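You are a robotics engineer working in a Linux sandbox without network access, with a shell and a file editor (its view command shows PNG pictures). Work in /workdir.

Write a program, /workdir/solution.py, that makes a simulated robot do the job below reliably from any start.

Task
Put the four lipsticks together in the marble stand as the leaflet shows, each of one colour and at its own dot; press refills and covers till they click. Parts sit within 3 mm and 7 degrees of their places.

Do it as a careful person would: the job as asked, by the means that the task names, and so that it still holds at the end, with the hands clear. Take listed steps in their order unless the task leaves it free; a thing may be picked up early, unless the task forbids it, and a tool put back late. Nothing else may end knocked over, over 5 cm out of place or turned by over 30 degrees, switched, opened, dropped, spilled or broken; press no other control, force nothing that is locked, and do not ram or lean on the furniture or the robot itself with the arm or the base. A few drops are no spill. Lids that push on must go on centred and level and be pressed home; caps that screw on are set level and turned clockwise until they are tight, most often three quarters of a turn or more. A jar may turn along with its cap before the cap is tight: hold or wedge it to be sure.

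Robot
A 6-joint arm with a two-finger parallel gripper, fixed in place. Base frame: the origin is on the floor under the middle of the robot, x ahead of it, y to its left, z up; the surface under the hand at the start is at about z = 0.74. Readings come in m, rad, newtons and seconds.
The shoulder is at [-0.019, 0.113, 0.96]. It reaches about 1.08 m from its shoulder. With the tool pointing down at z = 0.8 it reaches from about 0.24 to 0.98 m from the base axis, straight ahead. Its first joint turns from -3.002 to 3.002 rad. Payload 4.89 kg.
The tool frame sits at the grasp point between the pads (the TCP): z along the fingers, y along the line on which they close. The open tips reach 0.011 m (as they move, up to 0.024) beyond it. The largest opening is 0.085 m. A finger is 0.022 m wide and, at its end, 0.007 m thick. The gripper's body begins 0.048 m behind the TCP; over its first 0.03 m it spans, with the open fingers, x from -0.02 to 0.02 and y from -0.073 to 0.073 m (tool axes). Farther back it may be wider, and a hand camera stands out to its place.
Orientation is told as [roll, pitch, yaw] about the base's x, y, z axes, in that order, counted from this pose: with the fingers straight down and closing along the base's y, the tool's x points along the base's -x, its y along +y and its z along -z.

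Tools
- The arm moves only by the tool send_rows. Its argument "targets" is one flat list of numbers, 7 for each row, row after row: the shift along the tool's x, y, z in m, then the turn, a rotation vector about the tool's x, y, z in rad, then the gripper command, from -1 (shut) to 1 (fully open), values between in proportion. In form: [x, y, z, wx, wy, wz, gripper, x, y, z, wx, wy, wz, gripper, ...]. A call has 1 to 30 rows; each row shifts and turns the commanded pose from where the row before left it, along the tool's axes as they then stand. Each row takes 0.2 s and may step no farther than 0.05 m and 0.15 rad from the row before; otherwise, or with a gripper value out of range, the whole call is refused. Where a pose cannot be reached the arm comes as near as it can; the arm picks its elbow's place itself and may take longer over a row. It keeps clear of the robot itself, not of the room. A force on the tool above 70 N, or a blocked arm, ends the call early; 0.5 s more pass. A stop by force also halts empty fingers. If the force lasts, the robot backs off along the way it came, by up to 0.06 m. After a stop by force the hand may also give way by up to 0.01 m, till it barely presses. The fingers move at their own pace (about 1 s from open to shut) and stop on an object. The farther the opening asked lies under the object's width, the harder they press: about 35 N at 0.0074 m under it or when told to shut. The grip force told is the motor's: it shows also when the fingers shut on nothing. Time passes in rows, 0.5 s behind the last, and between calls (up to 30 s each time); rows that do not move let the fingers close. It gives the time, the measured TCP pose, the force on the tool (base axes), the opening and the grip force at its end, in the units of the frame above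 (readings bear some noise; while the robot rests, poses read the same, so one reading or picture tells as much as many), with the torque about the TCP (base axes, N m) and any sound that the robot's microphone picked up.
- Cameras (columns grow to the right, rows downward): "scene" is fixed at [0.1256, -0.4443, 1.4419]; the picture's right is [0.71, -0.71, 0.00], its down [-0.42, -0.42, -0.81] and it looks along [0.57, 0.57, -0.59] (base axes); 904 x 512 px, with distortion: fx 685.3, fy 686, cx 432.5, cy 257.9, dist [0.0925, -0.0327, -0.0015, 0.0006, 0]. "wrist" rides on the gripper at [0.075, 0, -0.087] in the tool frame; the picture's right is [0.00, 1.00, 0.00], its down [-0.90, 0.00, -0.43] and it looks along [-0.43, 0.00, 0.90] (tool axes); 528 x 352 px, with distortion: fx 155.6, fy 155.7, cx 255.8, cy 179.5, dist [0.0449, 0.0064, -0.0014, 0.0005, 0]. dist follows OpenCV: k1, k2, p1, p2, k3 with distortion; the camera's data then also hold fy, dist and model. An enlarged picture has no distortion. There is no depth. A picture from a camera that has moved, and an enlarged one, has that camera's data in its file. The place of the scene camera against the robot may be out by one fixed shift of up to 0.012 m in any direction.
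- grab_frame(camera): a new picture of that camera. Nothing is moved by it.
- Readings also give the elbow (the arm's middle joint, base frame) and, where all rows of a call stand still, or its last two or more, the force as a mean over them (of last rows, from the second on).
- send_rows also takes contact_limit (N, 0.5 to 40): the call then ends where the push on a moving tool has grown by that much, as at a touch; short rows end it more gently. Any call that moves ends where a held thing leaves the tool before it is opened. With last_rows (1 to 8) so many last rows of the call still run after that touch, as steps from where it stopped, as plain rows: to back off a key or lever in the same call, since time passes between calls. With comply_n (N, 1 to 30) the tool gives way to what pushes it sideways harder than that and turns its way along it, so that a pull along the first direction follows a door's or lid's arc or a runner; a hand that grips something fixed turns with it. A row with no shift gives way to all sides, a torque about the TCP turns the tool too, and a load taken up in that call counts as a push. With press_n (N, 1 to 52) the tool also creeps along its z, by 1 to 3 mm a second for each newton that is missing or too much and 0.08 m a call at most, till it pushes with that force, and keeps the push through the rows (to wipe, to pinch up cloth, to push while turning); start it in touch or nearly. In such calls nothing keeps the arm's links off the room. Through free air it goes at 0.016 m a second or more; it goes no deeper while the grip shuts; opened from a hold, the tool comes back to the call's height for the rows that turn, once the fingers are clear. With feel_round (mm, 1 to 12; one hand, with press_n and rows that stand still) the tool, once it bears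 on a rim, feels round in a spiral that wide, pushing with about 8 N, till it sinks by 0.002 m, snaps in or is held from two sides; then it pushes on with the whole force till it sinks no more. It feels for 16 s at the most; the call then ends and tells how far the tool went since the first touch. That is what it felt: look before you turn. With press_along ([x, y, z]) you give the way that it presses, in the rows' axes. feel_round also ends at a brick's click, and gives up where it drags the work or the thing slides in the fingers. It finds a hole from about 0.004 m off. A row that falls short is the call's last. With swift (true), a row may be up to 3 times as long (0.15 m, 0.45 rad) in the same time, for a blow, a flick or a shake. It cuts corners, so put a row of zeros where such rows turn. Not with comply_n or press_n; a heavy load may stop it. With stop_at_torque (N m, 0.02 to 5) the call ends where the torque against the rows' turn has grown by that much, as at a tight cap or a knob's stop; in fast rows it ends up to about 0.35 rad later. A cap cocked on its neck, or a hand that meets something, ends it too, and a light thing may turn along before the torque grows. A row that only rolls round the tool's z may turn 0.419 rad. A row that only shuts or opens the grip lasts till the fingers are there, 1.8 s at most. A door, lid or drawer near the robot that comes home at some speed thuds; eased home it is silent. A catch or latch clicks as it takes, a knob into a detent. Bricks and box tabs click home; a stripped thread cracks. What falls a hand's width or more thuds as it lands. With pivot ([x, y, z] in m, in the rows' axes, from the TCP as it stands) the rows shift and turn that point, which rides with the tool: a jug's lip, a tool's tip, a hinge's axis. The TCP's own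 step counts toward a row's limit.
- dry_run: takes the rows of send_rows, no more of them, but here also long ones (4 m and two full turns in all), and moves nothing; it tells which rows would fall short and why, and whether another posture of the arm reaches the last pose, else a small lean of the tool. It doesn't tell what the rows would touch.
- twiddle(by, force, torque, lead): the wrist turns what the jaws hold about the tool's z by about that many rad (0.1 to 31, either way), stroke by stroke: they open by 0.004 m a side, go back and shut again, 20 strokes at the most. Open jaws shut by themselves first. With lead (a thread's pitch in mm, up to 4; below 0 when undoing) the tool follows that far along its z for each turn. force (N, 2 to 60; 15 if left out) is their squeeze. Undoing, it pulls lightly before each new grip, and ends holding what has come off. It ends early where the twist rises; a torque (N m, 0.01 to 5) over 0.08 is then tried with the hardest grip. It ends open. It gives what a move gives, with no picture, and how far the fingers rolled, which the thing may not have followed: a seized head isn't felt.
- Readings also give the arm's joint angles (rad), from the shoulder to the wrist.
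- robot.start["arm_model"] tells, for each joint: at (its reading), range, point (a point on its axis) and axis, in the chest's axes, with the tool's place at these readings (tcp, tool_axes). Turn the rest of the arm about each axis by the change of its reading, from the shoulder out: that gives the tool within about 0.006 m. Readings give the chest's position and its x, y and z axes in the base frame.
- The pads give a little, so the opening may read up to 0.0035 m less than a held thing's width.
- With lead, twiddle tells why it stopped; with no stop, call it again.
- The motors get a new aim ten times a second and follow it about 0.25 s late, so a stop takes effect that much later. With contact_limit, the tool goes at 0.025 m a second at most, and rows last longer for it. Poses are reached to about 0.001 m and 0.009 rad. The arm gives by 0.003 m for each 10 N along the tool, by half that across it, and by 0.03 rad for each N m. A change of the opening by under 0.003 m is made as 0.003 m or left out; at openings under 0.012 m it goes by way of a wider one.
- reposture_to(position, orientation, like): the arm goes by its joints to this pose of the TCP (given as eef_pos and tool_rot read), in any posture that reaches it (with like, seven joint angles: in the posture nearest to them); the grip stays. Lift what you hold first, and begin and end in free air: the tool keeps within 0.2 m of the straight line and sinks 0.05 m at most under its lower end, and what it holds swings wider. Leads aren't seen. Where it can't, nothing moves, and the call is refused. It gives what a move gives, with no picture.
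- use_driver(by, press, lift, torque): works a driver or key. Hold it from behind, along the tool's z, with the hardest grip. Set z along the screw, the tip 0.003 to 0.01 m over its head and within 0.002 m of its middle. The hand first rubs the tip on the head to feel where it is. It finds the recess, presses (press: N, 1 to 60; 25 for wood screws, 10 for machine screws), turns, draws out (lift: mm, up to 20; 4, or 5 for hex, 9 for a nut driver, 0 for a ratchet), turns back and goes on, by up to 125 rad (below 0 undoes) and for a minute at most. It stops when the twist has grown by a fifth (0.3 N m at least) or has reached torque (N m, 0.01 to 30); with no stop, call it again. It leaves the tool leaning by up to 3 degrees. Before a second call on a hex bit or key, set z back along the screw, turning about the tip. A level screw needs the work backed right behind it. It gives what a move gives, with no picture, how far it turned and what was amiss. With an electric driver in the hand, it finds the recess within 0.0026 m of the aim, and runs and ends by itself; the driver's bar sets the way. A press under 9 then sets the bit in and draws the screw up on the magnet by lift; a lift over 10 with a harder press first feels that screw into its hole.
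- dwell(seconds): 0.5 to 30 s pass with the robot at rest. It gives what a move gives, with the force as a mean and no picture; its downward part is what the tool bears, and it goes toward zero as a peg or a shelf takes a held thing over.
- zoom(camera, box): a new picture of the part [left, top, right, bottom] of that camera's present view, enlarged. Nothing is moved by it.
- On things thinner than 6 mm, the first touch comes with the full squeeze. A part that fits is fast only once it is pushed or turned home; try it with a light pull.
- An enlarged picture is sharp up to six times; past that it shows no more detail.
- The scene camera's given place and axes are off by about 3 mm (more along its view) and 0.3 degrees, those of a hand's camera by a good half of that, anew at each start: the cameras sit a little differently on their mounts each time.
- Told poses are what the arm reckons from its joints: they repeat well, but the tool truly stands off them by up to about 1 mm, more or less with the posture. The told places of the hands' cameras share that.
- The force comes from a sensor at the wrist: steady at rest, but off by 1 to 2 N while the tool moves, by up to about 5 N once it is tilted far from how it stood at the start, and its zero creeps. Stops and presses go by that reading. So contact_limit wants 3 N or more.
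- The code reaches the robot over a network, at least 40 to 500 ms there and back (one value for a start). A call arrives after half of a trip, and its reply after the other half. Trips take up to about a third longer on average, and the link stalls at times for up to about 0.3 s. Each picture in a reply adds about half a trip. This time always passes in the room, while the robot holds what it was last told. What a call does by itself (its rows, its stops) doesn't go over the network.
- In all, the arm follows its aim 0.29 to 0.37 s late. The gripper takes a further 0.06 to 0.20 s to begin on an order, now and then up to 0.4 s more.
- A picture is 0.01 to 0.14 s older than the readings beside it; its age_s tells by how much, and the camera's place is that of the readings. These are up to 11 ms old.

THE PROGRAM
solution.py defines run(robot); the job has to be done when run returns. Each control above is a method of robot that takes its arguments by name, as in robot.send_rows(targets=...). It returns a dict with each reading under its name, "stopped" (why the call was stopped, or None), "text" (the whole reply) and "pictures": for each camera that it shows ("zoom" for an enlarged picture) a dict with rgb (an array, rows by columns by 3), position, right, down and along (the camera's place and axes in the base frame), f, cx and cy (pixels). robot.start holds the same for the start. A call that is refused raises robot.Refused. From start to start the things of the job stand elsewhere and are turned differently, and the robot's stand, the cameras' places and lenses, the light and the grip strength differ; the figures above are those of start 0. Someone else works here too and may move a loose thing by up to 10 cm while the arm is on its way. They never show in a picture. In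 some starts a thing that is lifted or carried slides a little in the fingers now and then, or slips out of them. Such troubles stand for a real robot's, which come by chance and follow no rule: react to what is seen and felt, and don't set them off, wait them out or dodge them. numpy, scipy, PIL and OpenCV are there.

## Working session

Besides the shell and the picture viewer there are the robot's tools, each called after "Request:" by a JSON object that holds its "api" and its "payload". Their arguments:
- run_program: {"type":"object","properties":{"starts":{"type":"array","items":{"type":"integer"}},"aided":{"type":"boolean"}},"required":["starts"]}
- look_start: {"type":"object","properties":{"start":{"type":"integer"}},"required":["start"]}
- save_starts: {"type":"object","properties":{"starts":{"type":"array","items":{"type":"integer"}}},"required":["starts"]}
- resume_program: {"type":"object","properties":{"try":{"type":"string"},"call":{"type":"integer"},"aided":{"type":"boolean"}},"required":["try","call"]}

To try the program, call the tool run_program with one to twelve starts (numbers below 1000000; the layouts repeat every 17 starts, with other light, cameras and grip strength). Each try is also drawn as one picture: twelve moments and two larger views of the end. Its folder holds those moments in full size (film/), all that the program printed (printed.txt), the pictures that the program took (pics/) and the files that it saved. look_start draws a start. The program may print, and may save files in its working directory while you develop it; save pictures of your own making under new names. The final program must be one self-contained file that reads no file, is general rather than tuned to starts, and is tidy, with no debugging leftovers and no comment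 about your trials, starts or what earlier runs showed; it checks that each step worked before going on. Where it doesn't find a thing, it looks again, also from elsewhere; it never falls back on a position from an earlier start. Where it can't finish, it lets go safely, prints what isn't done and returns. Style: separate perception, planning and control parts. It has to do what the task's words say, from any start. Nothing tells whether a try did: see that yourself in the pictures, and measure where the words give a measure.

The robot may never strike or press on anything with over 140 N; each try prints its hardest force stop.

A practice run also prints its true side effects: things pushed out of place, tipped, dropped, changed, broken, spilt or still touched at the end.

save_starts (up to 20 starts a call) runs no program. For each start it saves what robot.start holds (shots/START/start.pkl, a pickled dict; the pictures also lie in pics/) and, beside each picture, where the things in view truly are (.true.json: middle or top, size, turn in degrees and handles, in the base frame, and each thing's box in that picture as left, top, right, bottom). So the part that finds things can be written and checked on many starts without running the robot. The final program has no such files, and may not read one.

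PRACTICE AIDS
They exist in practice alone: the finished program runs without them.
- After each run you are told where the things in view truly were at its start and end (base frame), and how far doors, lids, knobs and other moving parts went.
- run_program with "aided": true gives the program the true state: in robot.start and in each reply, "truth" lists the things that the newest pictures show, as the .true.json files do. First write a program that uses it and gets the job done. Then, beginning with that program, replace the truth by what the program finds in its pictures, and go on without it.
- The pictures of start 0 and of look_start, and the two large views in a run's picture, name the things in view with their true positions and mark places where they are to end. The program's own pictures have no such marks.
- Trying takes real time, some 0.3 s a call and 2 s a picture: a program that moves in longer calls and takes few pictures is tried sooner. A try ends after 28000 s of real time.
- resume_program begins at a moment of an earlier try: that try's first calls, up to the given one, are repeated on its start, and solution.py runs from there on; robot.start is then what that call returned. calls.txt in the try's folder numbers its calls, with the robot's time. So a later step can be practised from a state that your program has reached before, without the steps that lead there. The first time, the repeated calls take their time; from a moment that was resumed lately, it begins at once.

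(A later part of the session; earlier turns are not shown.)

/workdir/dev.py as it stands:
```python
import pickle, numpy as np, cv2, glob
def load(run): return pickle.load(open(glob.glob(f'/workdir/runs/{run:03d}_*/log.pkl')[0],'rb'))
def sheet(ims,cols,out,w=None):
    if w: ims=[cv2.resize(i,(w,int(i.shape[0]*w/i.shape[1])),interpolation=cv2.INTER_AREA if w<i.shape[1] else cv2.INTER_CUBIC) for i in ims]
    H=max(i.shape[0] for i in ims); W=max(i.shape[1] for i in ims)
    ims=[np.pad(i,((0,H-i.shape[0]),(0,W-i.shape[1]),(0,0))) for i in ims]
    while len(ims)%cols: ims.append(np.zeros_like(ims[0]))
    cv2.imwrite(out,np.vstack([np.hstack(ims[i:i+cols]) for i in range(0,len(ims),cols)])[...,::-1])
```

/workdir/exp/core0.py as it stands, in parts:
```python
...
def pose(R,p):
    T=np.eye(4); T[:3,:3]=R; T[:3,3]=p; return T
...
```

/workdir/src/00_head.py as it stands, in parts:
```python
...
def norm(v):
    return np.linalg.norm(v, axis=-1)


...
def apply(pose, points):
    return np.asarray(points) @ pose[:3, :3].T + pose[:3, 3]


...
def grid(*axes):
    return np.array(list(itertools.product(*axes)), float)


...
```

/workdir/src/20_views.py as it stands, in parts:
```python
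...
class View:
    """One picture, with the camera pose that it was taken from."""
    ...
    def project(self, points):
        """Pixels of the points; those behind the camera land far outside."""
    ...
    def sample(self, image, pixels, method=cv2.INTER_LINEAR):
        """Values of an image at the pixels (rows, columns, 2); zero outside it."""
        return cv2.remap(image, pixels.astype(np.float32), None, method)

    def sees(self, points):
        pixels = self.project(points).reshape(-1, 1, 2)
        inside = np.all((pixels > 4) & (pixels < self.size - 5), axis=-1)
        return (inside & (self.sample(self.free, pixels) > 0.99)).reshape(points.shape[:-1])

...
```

Request:
{"api": "run_program", "payload": {"starts": [0,1,2,3,4,5,6,7,8]}}

```text
start 0: the program ran to its end; ended at 37 s after 58 calls; force stops 0; side effects: none; picture: runs/008_start0/film.png
truly, at the start (base frame, m): lipstick case middle [0.75, 0.427, 0.758], turned 51.0 degrees; lipstick case middle [0.602, 0.389, 0.75], turned -91.0 degrees; lipstick case middle [0.849, 0.307, 0.75], turned 90.0 degrees; lipstick case middle [0.596, 0.312, 0.75], turned 93.0 degrees; lipstick refill middle [0.645, 0.258, 0.756], turned -18.0 degrees; lipstick cover middle [0.685, -0.127, 0.758], turned -21.0 degrees; lipstick refill middle [0.788, -0.073, 0.757], turned -63.0 degrees; lipstick cover middle [0.883, -0.224, 0.751], turned -179.0 degrees; lipstick refill middle [0.691, 0.456, 0.749], turned -71.0 degrees; lipstick cover middle [0.644, -0.084, 0.758], turned 83.0 degrees; lipstick refill middle [0.838, 0.202, 0.748], turned 113.0 degrees; lipstick cover middle [0.601, -0.145, 0.751], turned 176.0 degrees; pink pyjama shorts middle [0.721, 0.634, 0.781], its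 own corners (two of the hem, then the upper outer ends) [[0.677, 0.649, 0.745], [0.685, 0.538, 0.746], [0.798, 0.534, 0.745], [0.82, 0.663, 0.747]], the middle of its top edge [0.749, 0.568, 0.745], 17% lying open
truly, at the end (base frame, m): lipstick case middle [0.75, 0.427, 0.758], turned 51.0 degrees; lipstick case middle [0.602, 0.389, 0.75], turned -91.0 degrees; lipstick case middle [0.849, 0.307, 0.75], turned 90.0 degrees; lipstick case middle [0.596, 0.312, 0.75], turned 93.0 degrees; lipstick refill middle [0.645, 0.258, 0.756], turned -18.0 degrees; lipstick cover middle [0.685, -0.127, 0.758], turned -21.0 degrees; lipstick refill middle [0.788, -0.073, 0.757], turned -63.0 degrees; lipstick cover middle [0.883, -0.224, 0.751], turned -179.0 degrees; lipstick refill middle [0.691, 0.456, 0.749], turned -71.0 degrees; lipstick cover middle [0.644, -0.084, 0.758], turned 83.0 degrees; lipstick refill middle [0.838, 0.202, 0.748], turned 113.0 degrees; lipstick cover middle [0.601, -0.145, 0.751], turned 176.0 degrees; pink pyjama shorts middle [0.721, 0.634, 0.781], its own corners (two of the hem, then the upper outer ends) [[0.677, 0.649, 0.745], [0.685, 0.538, 0.746], [0.798, 0.534, 0.745], [0.82, 0.663, 0.747]], the middle of its top edge [0.749, 0.568, 0.745], 17% lying open; washing basket middle [0.725, 0.614, 0.78], turned -90.0 degrees; lipstick work board middle [0.725, 0.065, 0.75], turned -90.0 degrees
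cal [0.7255 0.0652 0.7391] [-1.  -1.   3.5] 0.995

start 1: the program ran to its end; ended at 38 s after 60 calls; force stops 0; side effects: none; picture: runs/008_start1/film.png
truly, at the start (base frame, m): lipstick case middle [0.589, 0.395, 0.766], turned 129.0 degrees; lipstick case middle [0.574, 0.705, 0.758], turned 130.0 degrees; lipstick case middle [0.566, 0.242, 0.75], turned 88.0 degrees; lipstick case middle [0.63, 0.571, 0.769], turned -90.0 degrees; lipstick refill middle [0.678, 0.753, 0.749], turned -90.0 degrees; lipstick cover middle [0.772, 0.022, 0.757], turned -31.0 degrees; lipstick refill middle [0.79, 0.526, 0.748], turned -18.0 degrees; lipstick cover middle [0.711, 0.038, 0.758], turned -170.0 degrees; lipstick refill middle [0.792, 0.579, 0.749], turned 108.0 degrees; lipstick cover middle [0.624, -0.014, 0.759], turned 93.0 degrees; lipstick refill middle [0.798, 0.341, 0.748], turned 62.0 degrees; lipstick cover middle [0.778, 0.076, 0.75], turned -91.0 degrees; lipstick stand middle [0.672, 0.315, 0.761], turned -90.0 degrees; lipstick work board middle [0.675, 0.315, 0.75], turned -90.0 degrees
truly, at the end (base frame, m): lipstick case middle [0.589, 0.395, 0.766], turned 129.0 degrees; lipstick case middle [0.574, 0.705, 0.758], turned 130.0 degrees; lipstick case middle [0.566, 0.242, 0.75], turned 88.0 degrees; lipstick case middle [0.63, 0.571, 0.769], turned -90.0 degrees; lipstick refill middle [0.678, 0.753, 0.749], turned -90.0 degrees; lipstick cover middle [0.772, 0.022, 0.757], turned -31.0 degrees; lipstick refill middle [0.79, 0.526, 0.748], turned -18.0 degrees; lipstick cover middle [0.711, 0.038, 0.758], turned -170.0 degrees; lipstick refill middle [0.792, 0.579, 0.749], turned 108.0 degrees; lipstick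 cover middle [0.624, -0.014, 0.759], turned 93.0 degrees; lipstick refill middle [0.798, 0.341, 0.748], turned 62.0 degrees; lipstick cover middle [0.778, 0.076, 0.75], turned -91.0 degrees; pink pyjama shorts middle [0.671, 0.884, 0.781], its own corners (two of the hem, then the upper outer ends) [[0.627, 0.899, 0.745], [0.635, 0.788, 0.746], [0.748, 0.784, 0.745], [0.77, 0.913, 0.747]], the middle of its top edge [0.699, 0.818, 0.745], 17% lying open; washing basket middle [0.675, 0.864, 0.78], turned -90.0 degrees; lipstick work board middle [0.675, 0.315, 0.75], turned -90.0 degrees
cal [0.676  0.3154 0.74  ] [-0.6 -0.5 -2.3] 0.995

start 2: the program ran to its end; ended at 47 s after 60 calls; force stops 0; side effects: none; picture: runs/008_start2/film.png
truly, at the start (base frame, m): lipstick case middle [0.657, 0.404, 0.766], turned -151.0 degrees; lipstick case middle [0.695, 0.741, 0.758], turned -116.0 degrees; lipstick case middle [0.641, 0.516, 0.766], turned 63.0 degrees; lipstick case middle [0.622, 0.597, 0.758], turned 124.0 degrees; lipstick refill middle [0.548, 0.466, 0.749], turned -176.0 degrees; lipstick cover middle [0.662, 0.204, 0.759], turned -64.0 degrees; lipstick refill middle [0.798, 0.238, 0.757], turned -108.0 degrees; lipstick cover middle [0.63, 0.117, 0.757], turned -179.0 degrees; lipstick refill middle [0.872, 0.626, 0.749], turned -6.0 degrees; lipstick cover middle [0.811, -0.006, 0.75], turned -91.0 degrees; lipstick refill middle [0.837, 0.537, 0.748], turned 78.0 degrees; lipstick cover middle [0.567, 0.316, 0.751], turned -10.0 degrees; lipstick stand middle [0.722, 0.365, 0.761], turned -90.0 degrees; lipstick work board middle [0.725, 0.365, 0.75], turned -90.0 degrees
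truly, at the end (base frame, m): lipstick case middle [0.657, 0.404, 0.766], turned -151.0 degrees; lipstick case middle [0.695, 0.741, 0.758], turned -116.0 degrees; lipstick case middle [0.641, 0.516, 0.766], turned 63.0 degrees; lipstick case middle [0.622, 0.597, 0.758], turned 124.0 degrees; lipstick refill middle [0.548, 0.466, 0.749], turned -176.0 degrees; lipstick cover middle [0.662, 0.204, 0.759], turned -64.0 degrees; lipstick refill middle [0.798, 0.238, 0.757], turned -108.0 degrees; lipstick refill middle [0.872, 0.626, 0.749], turned -6.0 degrees; lipstick refill middle [0.837, 0.537, 0.748], turned 78.0 degrees; lipstick cover middle [0.567, 0.316, 0.751], turned -10.0 degrees; pink pyjama shorts middle [0.721, 0.934, 0.781], its own corners (two of the hem, then the upper outer ends) [[0.677, 0.949, 0.745], [0.685, 0.838, 0.746], [0.798, 0.834, 0.745], [0.82, 0.963, 0.747]], the middle of its top edge [0.749, 0.868, 0.745], 17% lying open; washing basket middle [0.725, 0.914, 0.78], turned -90.0 degrees; lipstick work board middle [0.725, 0.365, 0.75], turned -90.0 degrees
cal [0.7251 0.3642 0.7385] [ 1.3  1.3 -0.1] 0.997

start 3: the program ran to its end; ended at 67 s after 60 calls; force stops 0; side effects: none; picture: runs/008_start3/film.png
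truly, at the start (base frame, m): lipstick case middle [0.654, 0.424, 0.766], turned 127.0 degrees; lipstick case middle [0.596, 0.639, 0.758], turned 116.0 degrees; lipstick case middle [0.828, 0.698, 0.758], turned 102.0 degrees; lipstick case middle [0.68, 0.621, 0.769], turned -90.0 degrees; lipstick refill middle [0.613, 0.467, 0.75], turned -131.0 degrees; lipstick cover middle [0.66, 0.151, 0.759], turned 43.0 degrees; lipstick refill middle [0.792, 0.47, 0.757], turned 130.0 degrees; lipstick cover middle [0.678, 0.107, 0.759], turned 134.0 degrees; lipstick refill middle [0.742, 0.712, 0.756], turned -84.0 degrees; lipstick cover middle [0.804, 0.125, 0.758], turned 113.0 degrees; lipstick refill middle [0.836, 0.373, 0.75], turned 33.0 degrees; lipstick cover middle [0.734, 0.017, 0.758], turned 90.0 degrees
truly, at the end (base frame, m): lipstick case middle [0.654, 0.424, 0.766], turned 127.0 degrees; lipstick case middle [0.596, 0.639, 0.758], turned 116.0 degrees; lipstick case middle [0.828, 0.698, 0.758], turned 102.0 degrees; lipstick case middle [0.68, 0.621, 0.769], turned -90.0 degrees; lipstick refill middle [0.613, 0.467, 0.75], turned -131.0 degrees; lipstick cover middle [0.66, 0.151, 0.759], turned 43.0 degrees; lipstick refill middle [0.792, 0.47, 0.757], turned 130.0 degrees; lipstick cover middle [0.678, 0.107, 0.759], turned 134.0 degrees; lipstick refill middle [0.742, 0.712, 0.756], turned -84.0 degrees; lipstick cover middle [0.804, 0.125, 0.758], turned 113.0 degrees; lipstick refill middle [0.836, 0.373, 0.75], turned 33.0 degrees; lipstick cover middle [0.734, 0.017, 0.758], turned 90.0 degrees; pink pyjama shorts middle [0.721, 0.934, 0.781], its own corners (two of the hem, then the upper outer ends) [[0.677, 0.949, 0.745], [0.685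, 0.838, 0.746], [0.798, 0.834, 0.745], [0.82, 0.963, 0.747]], the middle of its top edge [0.749, 0.868, 0.745], 17% lying open; washing basket middle [0.725, 0.914, 0.78], turned -90.0 degrees; lipstick work board middle [0.725, 0.365, 0.75], turned -90.0 degrees
cal [0.7242 0.3654 0.7387] [-0.1  1.5 -4.5] 0.995

start 4: the program ran to its end; ended at 50 s after 60 calls; force stops 0; side effects: none; picture: runs/008_start4/film.png
truly, at the start (base frame, m): lipstick case middle [0.702, 0.679, 0.758], turned 124.0 degrees; lipstick case middle [0.539, 0.66, 0.766], turned 103.0 degrees; lipstick case middle [0.505, 0.154, 0.75], turned 94.0 degrees; lipstick case middle [0.541, 0.431, 0.766], turned 144.0 degrees; lipstick refill middle [0.552, 0.368, 0.756], turned 70.0 degrees; lipstick cover middle [0.461, 0.279, 0.751], turned 5.0 degrees; lipstick refill middle [0.696, 0.294, 0.756], turned 112.0 degrees; lipstick cover middle [0.57, 0.023, 0.758], turned -59.0 degrees; lipstick refill middle [0.487, 0.483, 0.749], turned 9.0 degrees; lipstick cover middle [0.588, 0.101, 0.758], turned -123.0 degrees; lipstick refill middle [0.743, 0.276, 0.748], turned -33.0 degrees; lipstick cover middle [0.689, 0.056, 0.758], turned 177.0 degrees; lipstick stand middle [0.622, 0.315, 0.761], turned -90.0 degrees; lipstick work board middle [0.625, 0.315, 0.75], turned -90.0 degrees
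truly, at the end (base frame, m): lipstick case middle [0.702, 0.679, 0.758], turned 124.0 degrees; lipstick case middle [0.539, 0.66, 0.766], turned 103.0 degrees; lipstick case middle [0.505, 0.154, 0.75], turned 94.0 degrees; lipstick case middle [0.541, 0.431, 0.766], turned 144.0 degrees; lipstick refill middle [0.552, 0.368, 0.756], turned 70.0 degrees; lipstick cover middle [0.461, 0.279, 0.751], turned 5.0 degrees; lipstick refill middle [0.696, 0.294, 0.756], turned 112.0 degrees; lipstick cover middle [0.57, 0.023, 0.758], turned -59.0 degrees; lipstick refill middle [0.487, 0.483, 0.749], turned 9.0 degrees; lipstick cover middle [0.588, 0.101, 0.758], turned -123.0 degrees; lipstick refill middle [0.743, 0.276, 0.748], turned -33.0 degrees; lipstick cover middle [0.689, 0.056, 0.758], turned 177.0 degrees; pink pyjama shorts middle [0.621, 0.884, 0.781], its own corners (two of the hem, then the upper outer ends) [[0.577, 0.899, 0.745], [0.585, 0.788, 0.746], [0.698, 0.784, 0.745], [0.72, 0.913, 0.747]], the middle of its top edge [0.649, 0.818, 0.745], 17% lying open; washing basket middle [0.625, 0.864, 0.78], turned -90.0 degrees; lipstick work board middle [0.625, 0.315, 0.75], turned -90.0 degrees
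cal [0.6251 0.316  0.7393] [1.  1.6 0.4] 0.997

start 5: the program ran to its end; ended at 50 s after 60 calls; force stops 0; side effects: none; picture: runs/008_start5/film.png
truly, at the start (base frame, m): lipstick case middle [0.68, 0.413, 0.769], turned -69.0 degrees; lipstick case middle [0.605, 0.563, 0.758], turned 137.0 degrees; lipstick case middle [0.837, 0.505, 0.75], turned 83.0 degrees; lipstick case middle [0.848, 0.617, 0.75], turned 92.0 degrees; lipstick refill middle [0.597, 0.386, 0.749], turned 41.0 degrees; lipstick cover middle [0.737, -0.173, 0.751], turned -79.0 degrees; lipstick refill middle [0.845, 0.332, 0.748], turned 17.0 degrees; lipstick cover middle [0.668, 0.061, 0.758], turned -15.0 degrees; lipstick refill middle [0.543, 0.52, 0.749], turned -25.0 degrees; lipstick cover middle [0.571, 0.042, 0.751], turned -1.0 degrees; lipstick refill middle [0.864, 0.441, 0.749], turned 169.0 degrees; lipstick cover middle [0.679, -0.035, 0.758], turned 34.0 degrees
truly, at the end (base frame, m): lipstick case middle [0.68, 0.413, 0.769], turned -69.0 degrees; lipstick case middle [0.605, 0.563, 0.758], turned 137.0 degrees; lipstick case middle [0.837, 0.505, 0.75], turned 83.0 degrees; lipstick case middle [0.848, 0.617, 0.75], turned 92.0 degrees; lipstick refill middle [0.597, 0.386, 0.749], turned 41.0 degrees; lipstick cover middle [0.737, -0.173, 0.751], turned -79.0 degrees; lipstick refill middle [0.845, 0.332, 0.748], turned 17.0 degrees; lipstick refill middle [0.543, 0.52, 0.749], turned -25.0 degrees; lipstick refill middle [0.864, 0.441, 0.749], turned 169.0 degrees; pink pyjama shorts middle [0.721, 0.834, 0.781], its own corners (two of the hem, then the upper outer ends) [[0.677, 0.849, 0.745], [0.685, 0.738, 0.746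], [0.798, 0.734, 0.745], [0.82, 0.863, 0.747]], the middle of its top edge [0.749, 0.768, 0.745], 17% lying open; washing basket middle [0.725, 0.814, 0.78], turned -90.0 degrees; lipstick work board middle [0.725, 0.265, 0.75], turned -90.0 degrees
cal [0.7246 0.2656 0.739 ] [ 1.  -0.7  2.1] 0.981

start 6: the program ran to its end; ended at 45 s after 64 calls; force stops 0; side effects: none; picture: runs/008_start6/film.png
truly, at the start (base frame, m): lipstick case middle [0.207, 0.645, 0.75], turned 135.0 degrees; lipstick case middle [0.016, 0.911, 0.758], turned 38.0 degrees; lipstick case middle [0.055, 0.804, 0.75], turned 135.0 degrees; lipstick case middle [0.166, 0.7, 0.75], turned 137.0 degrees; lipstick refill middle [0.159, 0.978, 0.757], turned -136.0 degrees; lipstick cover middle [0.438, 0.479, 0.758], turned 110.0 degrees; lipstick refill middle [0.493, 0.595, 0.757], turned -172.0 degrees; lipstick cover middle [0.394, 0.533, 0.759], turned -143.0 degrees; lipstick refill middle [0.085, 0.981, 0.748], turned 126.0 degrees; lipstick cover middle [0.615, 0.532, 0.758], turned 147.0 degrees; lipstick refill middle [0.282, 0.918, 0.748], turned -90.0 degrees; lipstick cover middle [0.592, 0.68, 0.75], turned 79.0 degrees
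truly, at the end (base frame, m): lipstick case middle [0.207, 0.645, 0.75], turned 135.0 degrees; lipstick case middle [0.016, 0.911, 0.758], turned 38.0 degrees; lipstick case middle [0.055, 0.804, 0.75], turned 135.0 degrees; lipstick case middle [0.166, 0.7, 0.75], turned 137.0 degrees; lipstick refill middle [0.159, 0.978, 0.757], turned -136.0 degrees; lipstick refill middle [0.493, 0.595, 0.757], turned -172.0 degrees; lipstick refill middle [0.085, 0.981, 0.748], turned 126.0 degrees; lipstick cover middle [0.615, 0.532, 0.758], turned 147.0 degrees; lipstick refill middle [0.282, 0.918, 0.748], turned -90.0 degrees; lipstick cover middle [0.592, 0.68, 0.75], turned 79.0 degrees; pink pyjama shorts middle [-0.08, 1.099, 0.781], its own corners (two of the hem, then the upper outer ends) [[-0.121, 1.079, 0.745], [-0.037, 1.006, 0.746], [0.045, 1.083, 0.745], [-0.03, 1.19, 0.747]], the middle of its top edge [-0.013, 1.073, 0.745], 17% lying open; washing basket middle [-0.063, 1.088, 0.78], turned -45.0 degrees; lipstick work board middle [0.325, 0.7, 0.75], turned -45.0 degrees
cal [0.3258 0.6997 0.7396] [-1.5 -0.   0.9] 0.997

start 7: the program ran to its end; ended at 38 s after 60 calls; force stops 0; side effects: none; picture: runs/008_start7/film.png
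truly, at the start (base frame, m): lipstick case middle [0.58, -0.324, 0.766], turned 157.0 degrees; lipstick case middle [0.788, -0.054, 0.758], turned -144.0 degrees; lipstick case middle [0.688, -0.176, 0.75], turned 46.0 degrees; lipstick case middle [0.668, -0.235, 0.766], turned -117.0 degrees; lipstick refill middle [0.901, -0.148, 0.748], turned 27.0 degrees; lipstick cover middle [0.425, -0.451, 0.755], turned 147.0 degrees; lipstick refill middle [0.828, -0.357, 0.748], turned -146.0 degrees; lipstick cover middle [0.622, -0.313, 0.759], turned -111.0 degrees; lipstick refill middle [0.891, -0.252, 0.756], turned 121.0 degrees; lipstick cover middle [0.491, -0.466, 0.759], turned 85.0 degrees; lipstick refill middle [0.804, -0.285, 0.781], turned -135.0 degrees; lipstick cover middle [0.387, -0.569, 0.759], turned -28.0 degrees
truly, at the end (base frame, m): lipstick case middle [0.58, -0.324, 0.766], turned 157.0 degrees; lipstick case middle [0.788, -0.054, 0.758], turned -144.0 degrees; lipstick case middle [0.688, -0.176, 0.75], turned 46.0 degrees; lipstick case middle [0.668, -0.235, 0.766], turned -117.0 degrees; lipstick refill middle [0.901, -0.148, 0.748], turned 27.0 degrees; lipstick cover middle [0.425, -0.451, 0.755], turned 147.0 degrees; lipstick refill middle [0.828, -0.357, 0.748], turned -146.0 degrees; lipstick cover middle [0.622, -0.313, 0.759], turned -111.0 degrees; lipstick refill middle [0.891, -0.252, 0.756], turned 121.0 degrees; lipstick cover middle [0.491, -0.466, 0.759], turned 85.0 degrees; lipstick refill middle [0.804, -0.285, 0.781], turned -135.0 degrees; lipstick cover middle [0.387, -0.569, 0.759], turned -28.0 degrees; pink pyjama shorts middle [1.029, 0.009, 0.781], its own corners (two of the hem, then the upper outer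 ends) [[1.008, 0.051, 0.745], [0.935, -0.034, 0.746], [1.012, -0.116, 0.745], [1.119, -0.041, 0.747]], the middle of its top edge [1.002, -0.058, 0.745], 17% lying open; washing basket middle [1.018, -0.008, 0.78], turned -135.0 degrees; lipstick work board middle [0.629, -0.396, 0.75], turned -135.0 degrees
cal [ 0.629  -0.3959  0.7392] [ 0.5 -2.1 -2.3] 0.983

start 8: the program ran to its end; ended at 52 s after 60 calls; force stops 0; side effects: none; picture: runs/008_start8/film.png
truly, at the start (base frame, m): lipstick case middle [0.546, 0.505, 0.766], turned -153.0 degrees; lipstick case middle [0.571, 0.692, 0.758], turned 25.0 degrees; lipstick case middle [0.729, 0.621, 0.758], turned -17.0 degrees; lipstick case middle [0.558, 0.297, 0.766], turned 62.0 degrees; lipstick refill middle [0.65, 0.674, 0.748], turned 89.0 degrees; lipstick cover middle [0.559, -0.088, 0.751], turned 59.0 degrees; lipstick refill middle [0.759, 0.421, 0.748], turned 172.0 degrees; lipstick cover middle [0.455, 0.097, 0.751], turned -145.0 degrees; lipstick refill middle [0.544, 0.553, 0.756], turned -169.0 degrees; lipstick cover middle [0.559, 0.385, 0.759], turned 39.0 degrees; lipstick refill middle [0.692, 0.262, 0.756], turned 118.0 degrees; lipstick cover middle [0.674, 0.089, 0.759], turned 88.0 degrees
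truly, at the end (base frame, m): lipstick case middle [0.546, 0.505, 0.766], turned -153.0 degrees; lipstick case middle [0.571, 0.692, 0.758], turned 25.0 degrees; lipstick case middle [0.729, 0.621, 0.758], turned -17.0 degrees; lipstick case middle [0.558, 0.297, 0.766], turned 62.0 degrees; lipstick refill middle [0.65, 0.674, 0.748], turned 89.0 degrees; lipstick refill middle [0.759, 0.421, 0.748], turned 172.0 degrees; lipstick cover middle [0.455, 0.097, 0.751], turned -145.0 degrees; lipstick refill middle [0.544, 0.553, 0.756], turned -169.0 degrees; lipstick cover middle [0.559, 0.385, 0.759], turned 39.0 degrees; lipstick refill middle [0.692, 0.262, 0.756], turned 118.0 degrees; lipstick cover middle [0.674, 0.089, 0.759], turned 88.0 degrees; pink pyjama shorts middle [0.621, 0.884, 0.781], its own corners (two of the hem, then the upper outer ends) [[0.577, 0.899, 0.745], [0.585, 0.788, 0.746], [0.698, 0.784, 0.745], [0.72, 0.913, 0.747]], the middle of its top edge [0.649, 0.818, 0.745], 17% lying open; washing basket middle [0.625, 0.864, 0.78], turned -90.0 degrees; lipstick work board middle [0.625, 0.315, 0.75], turned -90.0 degrees
cal [0.6246 0.3154 0.7393] [-2.3  2.  -0.6] 0.993
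```

```bash
cd /workdir && cat >> dev.py <<'E'
import json,sys,time
def source(*names):
    return ''.join(open(f).read() for f in sorted(glob.glob('/workdir/src/*.py')) if not names or f.split('/')[-1][:2] in names)
def survey(start,G):
    L=pickle.load(open([f for f in sorted(glob.glob(f'/workdir/runs/*_start{start}/log.pkl')) if f.split('/')[3][:3] in('008','009')][-1],'rb'))
    for v in L['views']: v['view']=G['View'](G['mosaic'](v['tiles']),L['mount'],v['tool'])
    L['survey']=[v['view'] for v in L['views'] if v['tag']=='survey']
    t=json.load(open(f'/workdir/shots/{start%17}/pics/000_scene.true.json'))
    L['truth']=t
    return L
E
cat > my/c.py <<'E'
from dev import *
exec(source('00','10','20'))
L=survey(0,globals()); t=L['truth']; print(type(t), t[:2] if isinstance(t,list) else {k:(v[:2] if isinstance(v,list) else v) for k,v in t.items()})
E
./py my/c.py
```

```text
<class 'dict'> {'time_s': 0.0, 'things': [{'name': 'lipstick case', 'centre': [0.75, 0.427, 0.758], 'size': [0.021, 0.021, 0.036], 'yaw': 51.0, 'tilt': 0, 'foot_top_z': [0.74, 0.776], 'box': [327, 204, 340, 225]}, {'name': 'lipstick case', 'centre': [0.602, 0.389, 0.75], 'size': [0.021, 0.021, 0.036], 'yaw': -91.0, 'tilt': 90, 'foot_top_z': [0.736, 0.765], 'box': [266, 251, 290, 272]}]}
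```

```bash
cd /workdir && sed -i "s/L\['truth'\]=t$/L['truth']=[x for x in t['things'] if x['name'].split()[-1] in('case','refill','cover')]; L['things']=t['things']/" dev.py && cat > my/c.py <<'E'
from dev import *
exec(source('00','10','20'))
rows=[]
for s in (0,3,5,7):
  L=survey(s,globals())
  if s==0: print([(t['name'],t['size'],t.get('tilt')) for t in L['things']])
  ims=[]
  for t in L['truth']:
    c=np.array(t['centre'])
    vs=sorted([v for v in L['survey'] if v.sees(c[None])[0]],key=lambda v:norm(v.pose[:3,3]-c))[:2]
    for v in vs:
        p=v.project(c); r=0.04*v.focal/((c-v.pose[:3,3])@v.pose[:3,2])
        M=np.array([[60/r,0,60-p[0]*60/r],[0,60/r,60-p[1]*60/r]])
        ims.append(np.uint8(np.clip(cv2.warpAffine(v.rgb,M,(120,120),flags=cv2.INTER_CUBIC),0,255)))
  while len(ims)<24: ims.append(np.zeros((120,120,3),np.uint8))
  rows+=ims[0::2]+ims[1::2]
sheet(rows,12,'my/a.png')
E
./py my/c.py
```

```text
Traceback (most recent call last):
  File "/workdir/my/c.py", line 6, in <module>
    if s==0: print([(t['name'],t['size'],t.get('tilt')) for t in L['things']])
                               ~^^^^^^^^
KeyError: 'size'
```

View /workdir/my/a.png

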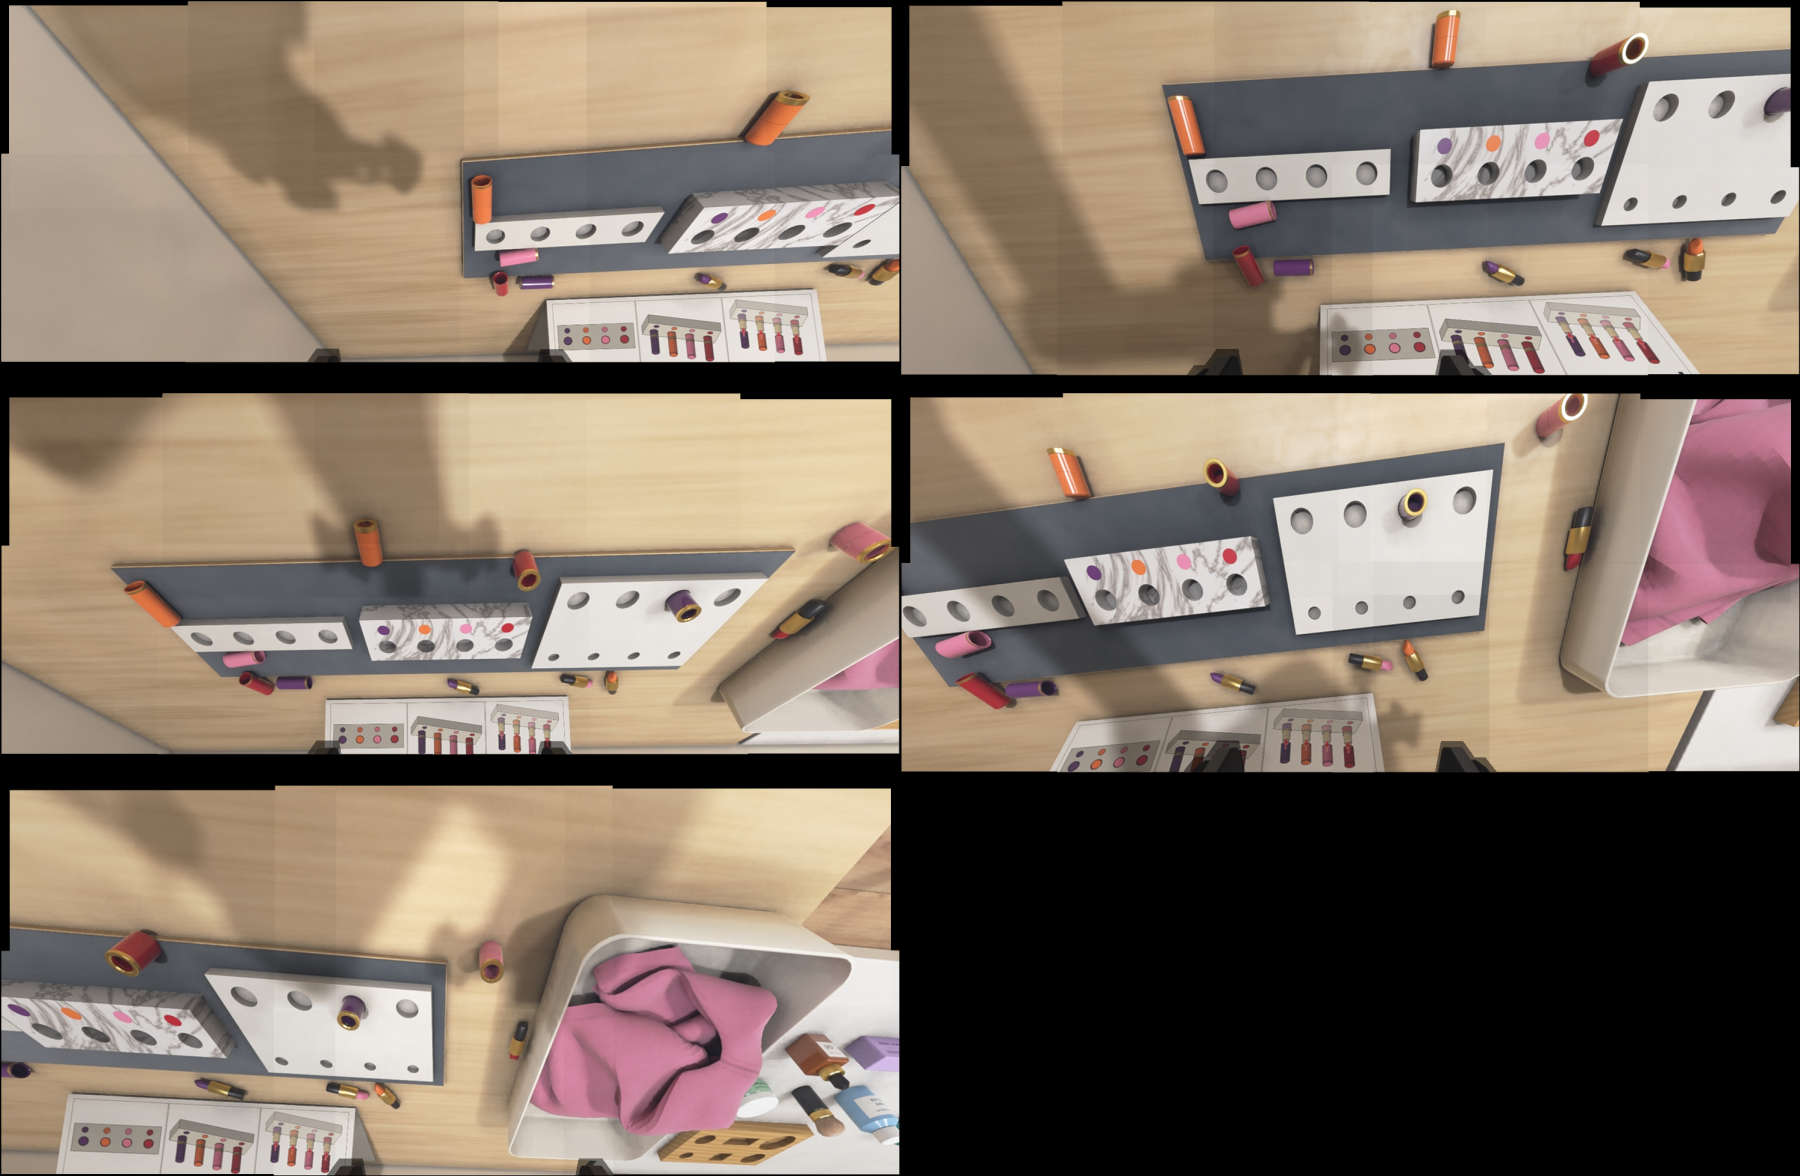

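```bash
cd /workdir && sed -i "/if s==0: print/d" my/c.py && ./py my/c.py && echo ok
```

```text
ok
```

View /workdir/my/a.png

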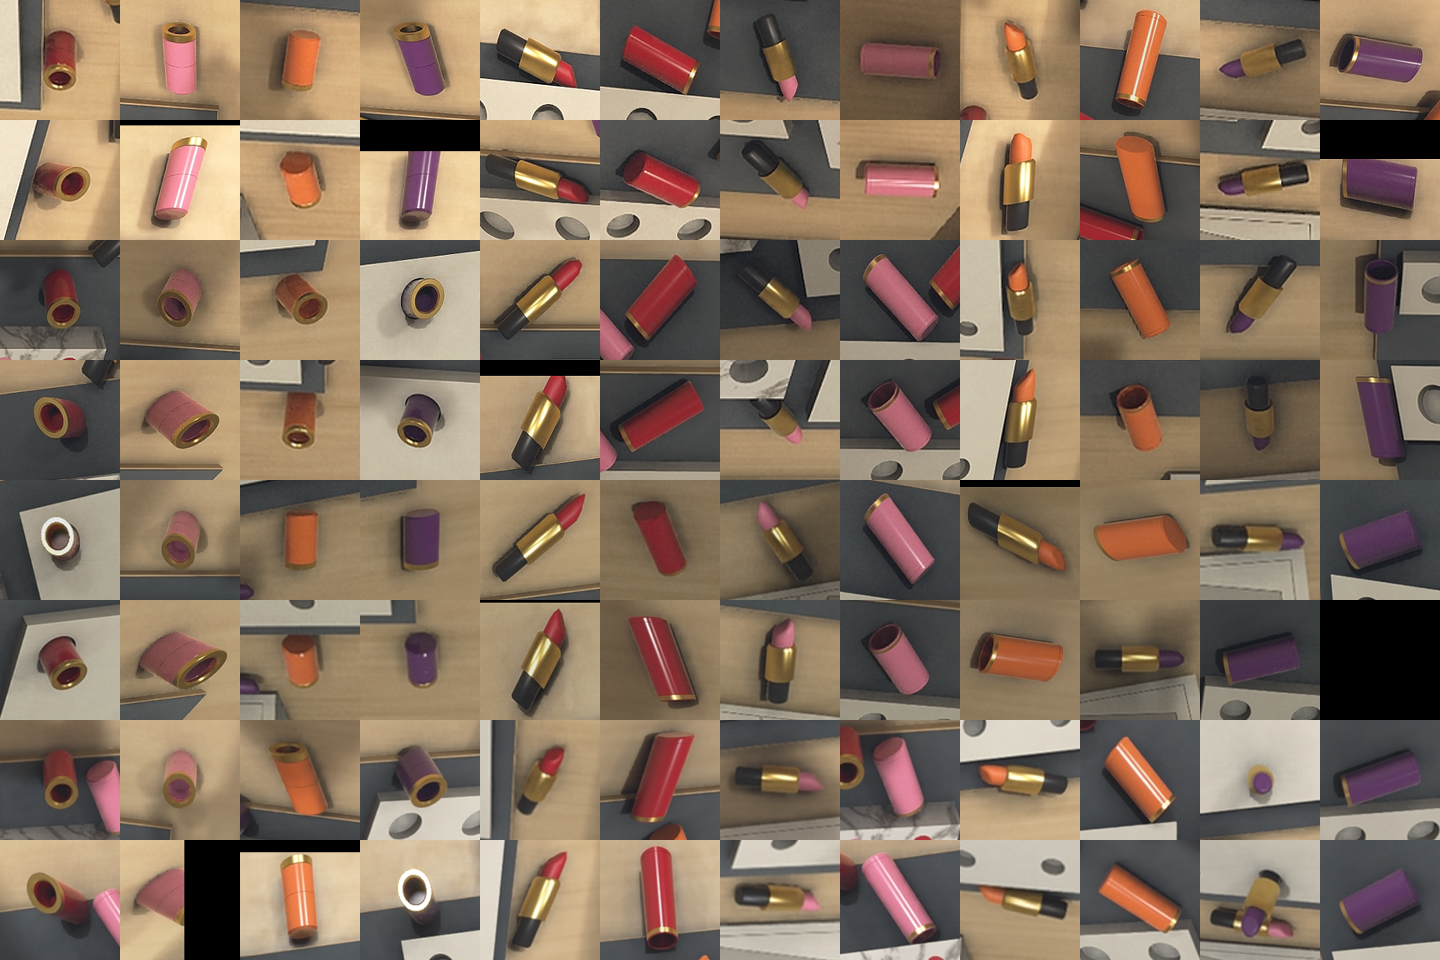

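```bash
cd /workdir && cat > my/c2.py <<'E'
from dev import *
exec(source('00','10','20'))
np.set_printoptions(precision=2,suppress=True,linewidth=200)
for s in range(9):
  L=survey(s,globals()); B=L['board']
  areas=dict(white=grid(np.linspace(-.025,.025,8),np.linspace(.13,.33,20),[.02]),slate=grid([-.08,-.06,.06,.08],np.linspace(-.33,.0,20),[.008]),wood=grid([-.2,-.15,-.12,.11,.13],np.linspace(-.4,.4,40),[0]))
  out={k:[] for k in areas}
  for v in L['views']:
    for t in v['tiles']:
      w=View(t,L['mount'],v['tool'])
      for k,a in areas.items():
        p=apply(B,a); p=p[w.sees(p)]
        if len(p)>25:
            c=np.median(w.sample(w.rgb,w.project(p)[None])[0],axis=0)+1
            out[k].append([np.log(c[0]/c[1]),np.log(c[2]/c[1]),c[1]])
  print(s,' '.join(f"{k} {np.mean(o,0)[:2]} sd{np.std(o,0)[:2]} G{np.min(o,0)[2]:.0f}-{np.max(o,0)[2]:.0f}" for k,o in out.items()))
E
./py my/c2.py
```

```text
0 white [ 0.06 -0.13] sd[0.   0.01] G187-226 slate [ 0.02 -0.05] sd[0.01 0.01] G54-103 wood [ 0.2 -0.3] sd[0.02 0.03] G100-201
1 white [ 0.02 -0.02] sd[0. 0.] G208-236 slate [-0.03  0.06] sd[0.01 0.01] G85-122 wood [ 0.15 -0.21] sd[0.02 0.03] G92-198
2 white [ 0.08 -0.1 ] sd[0. 0.] G176-215 slate [ 0.05 -0.01] sd[0.05 0.01] G59-92 wood [ 0.22 -0.28] sd[0.01 0.02] G110-171
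3 white [ 0.05 -0.12] sd[0. 0.] G173-197 slate [ 0.03 -0.01] sd[0.07 0.01] G50-87 wood [ 0.18 -0.29] sd[0.02 0.01] G88-160
4 white [ 0.07 -0.1 ] sd[0. 0.] G196-237 slate [ 0.04 -0.02] sd[0.01 0.01] G77-97 wood [ 0.2  -0.32] sd[0.03 0.01] G115-198
5 white [ 0.03 -0.11] sd[0. 0.] G162-189 slate [-0.03  0.01] sd[0.02 0.02] G46-88 wood [ 0.16 -0.27] sd[0.02 0.02] G98-169
6 white [ 0.06 -0.07] sd[0. 0.] G191-220 slate [0.02 0.01] sd[0.01 0.02] G58-97 wood [ 0.19 -0.26] sd[0.02 0.02] G108-202
7 white [ 0.03 -0.07] sd[0. 0.] G185-231 slate [-0.02  0.01] sd[0.01 0.02] G57-100 wood [ 0.15 -0.25] sd[0.01 0.01] G109-166
8 white [ 0.02 -0.04] sd[0. 0.] G184-219 slate [-0.01  0.05] sd[0.01 0.01] G68-88 wood [ 0.16 -0.24] sd[0.02 0.01] G99-170
```

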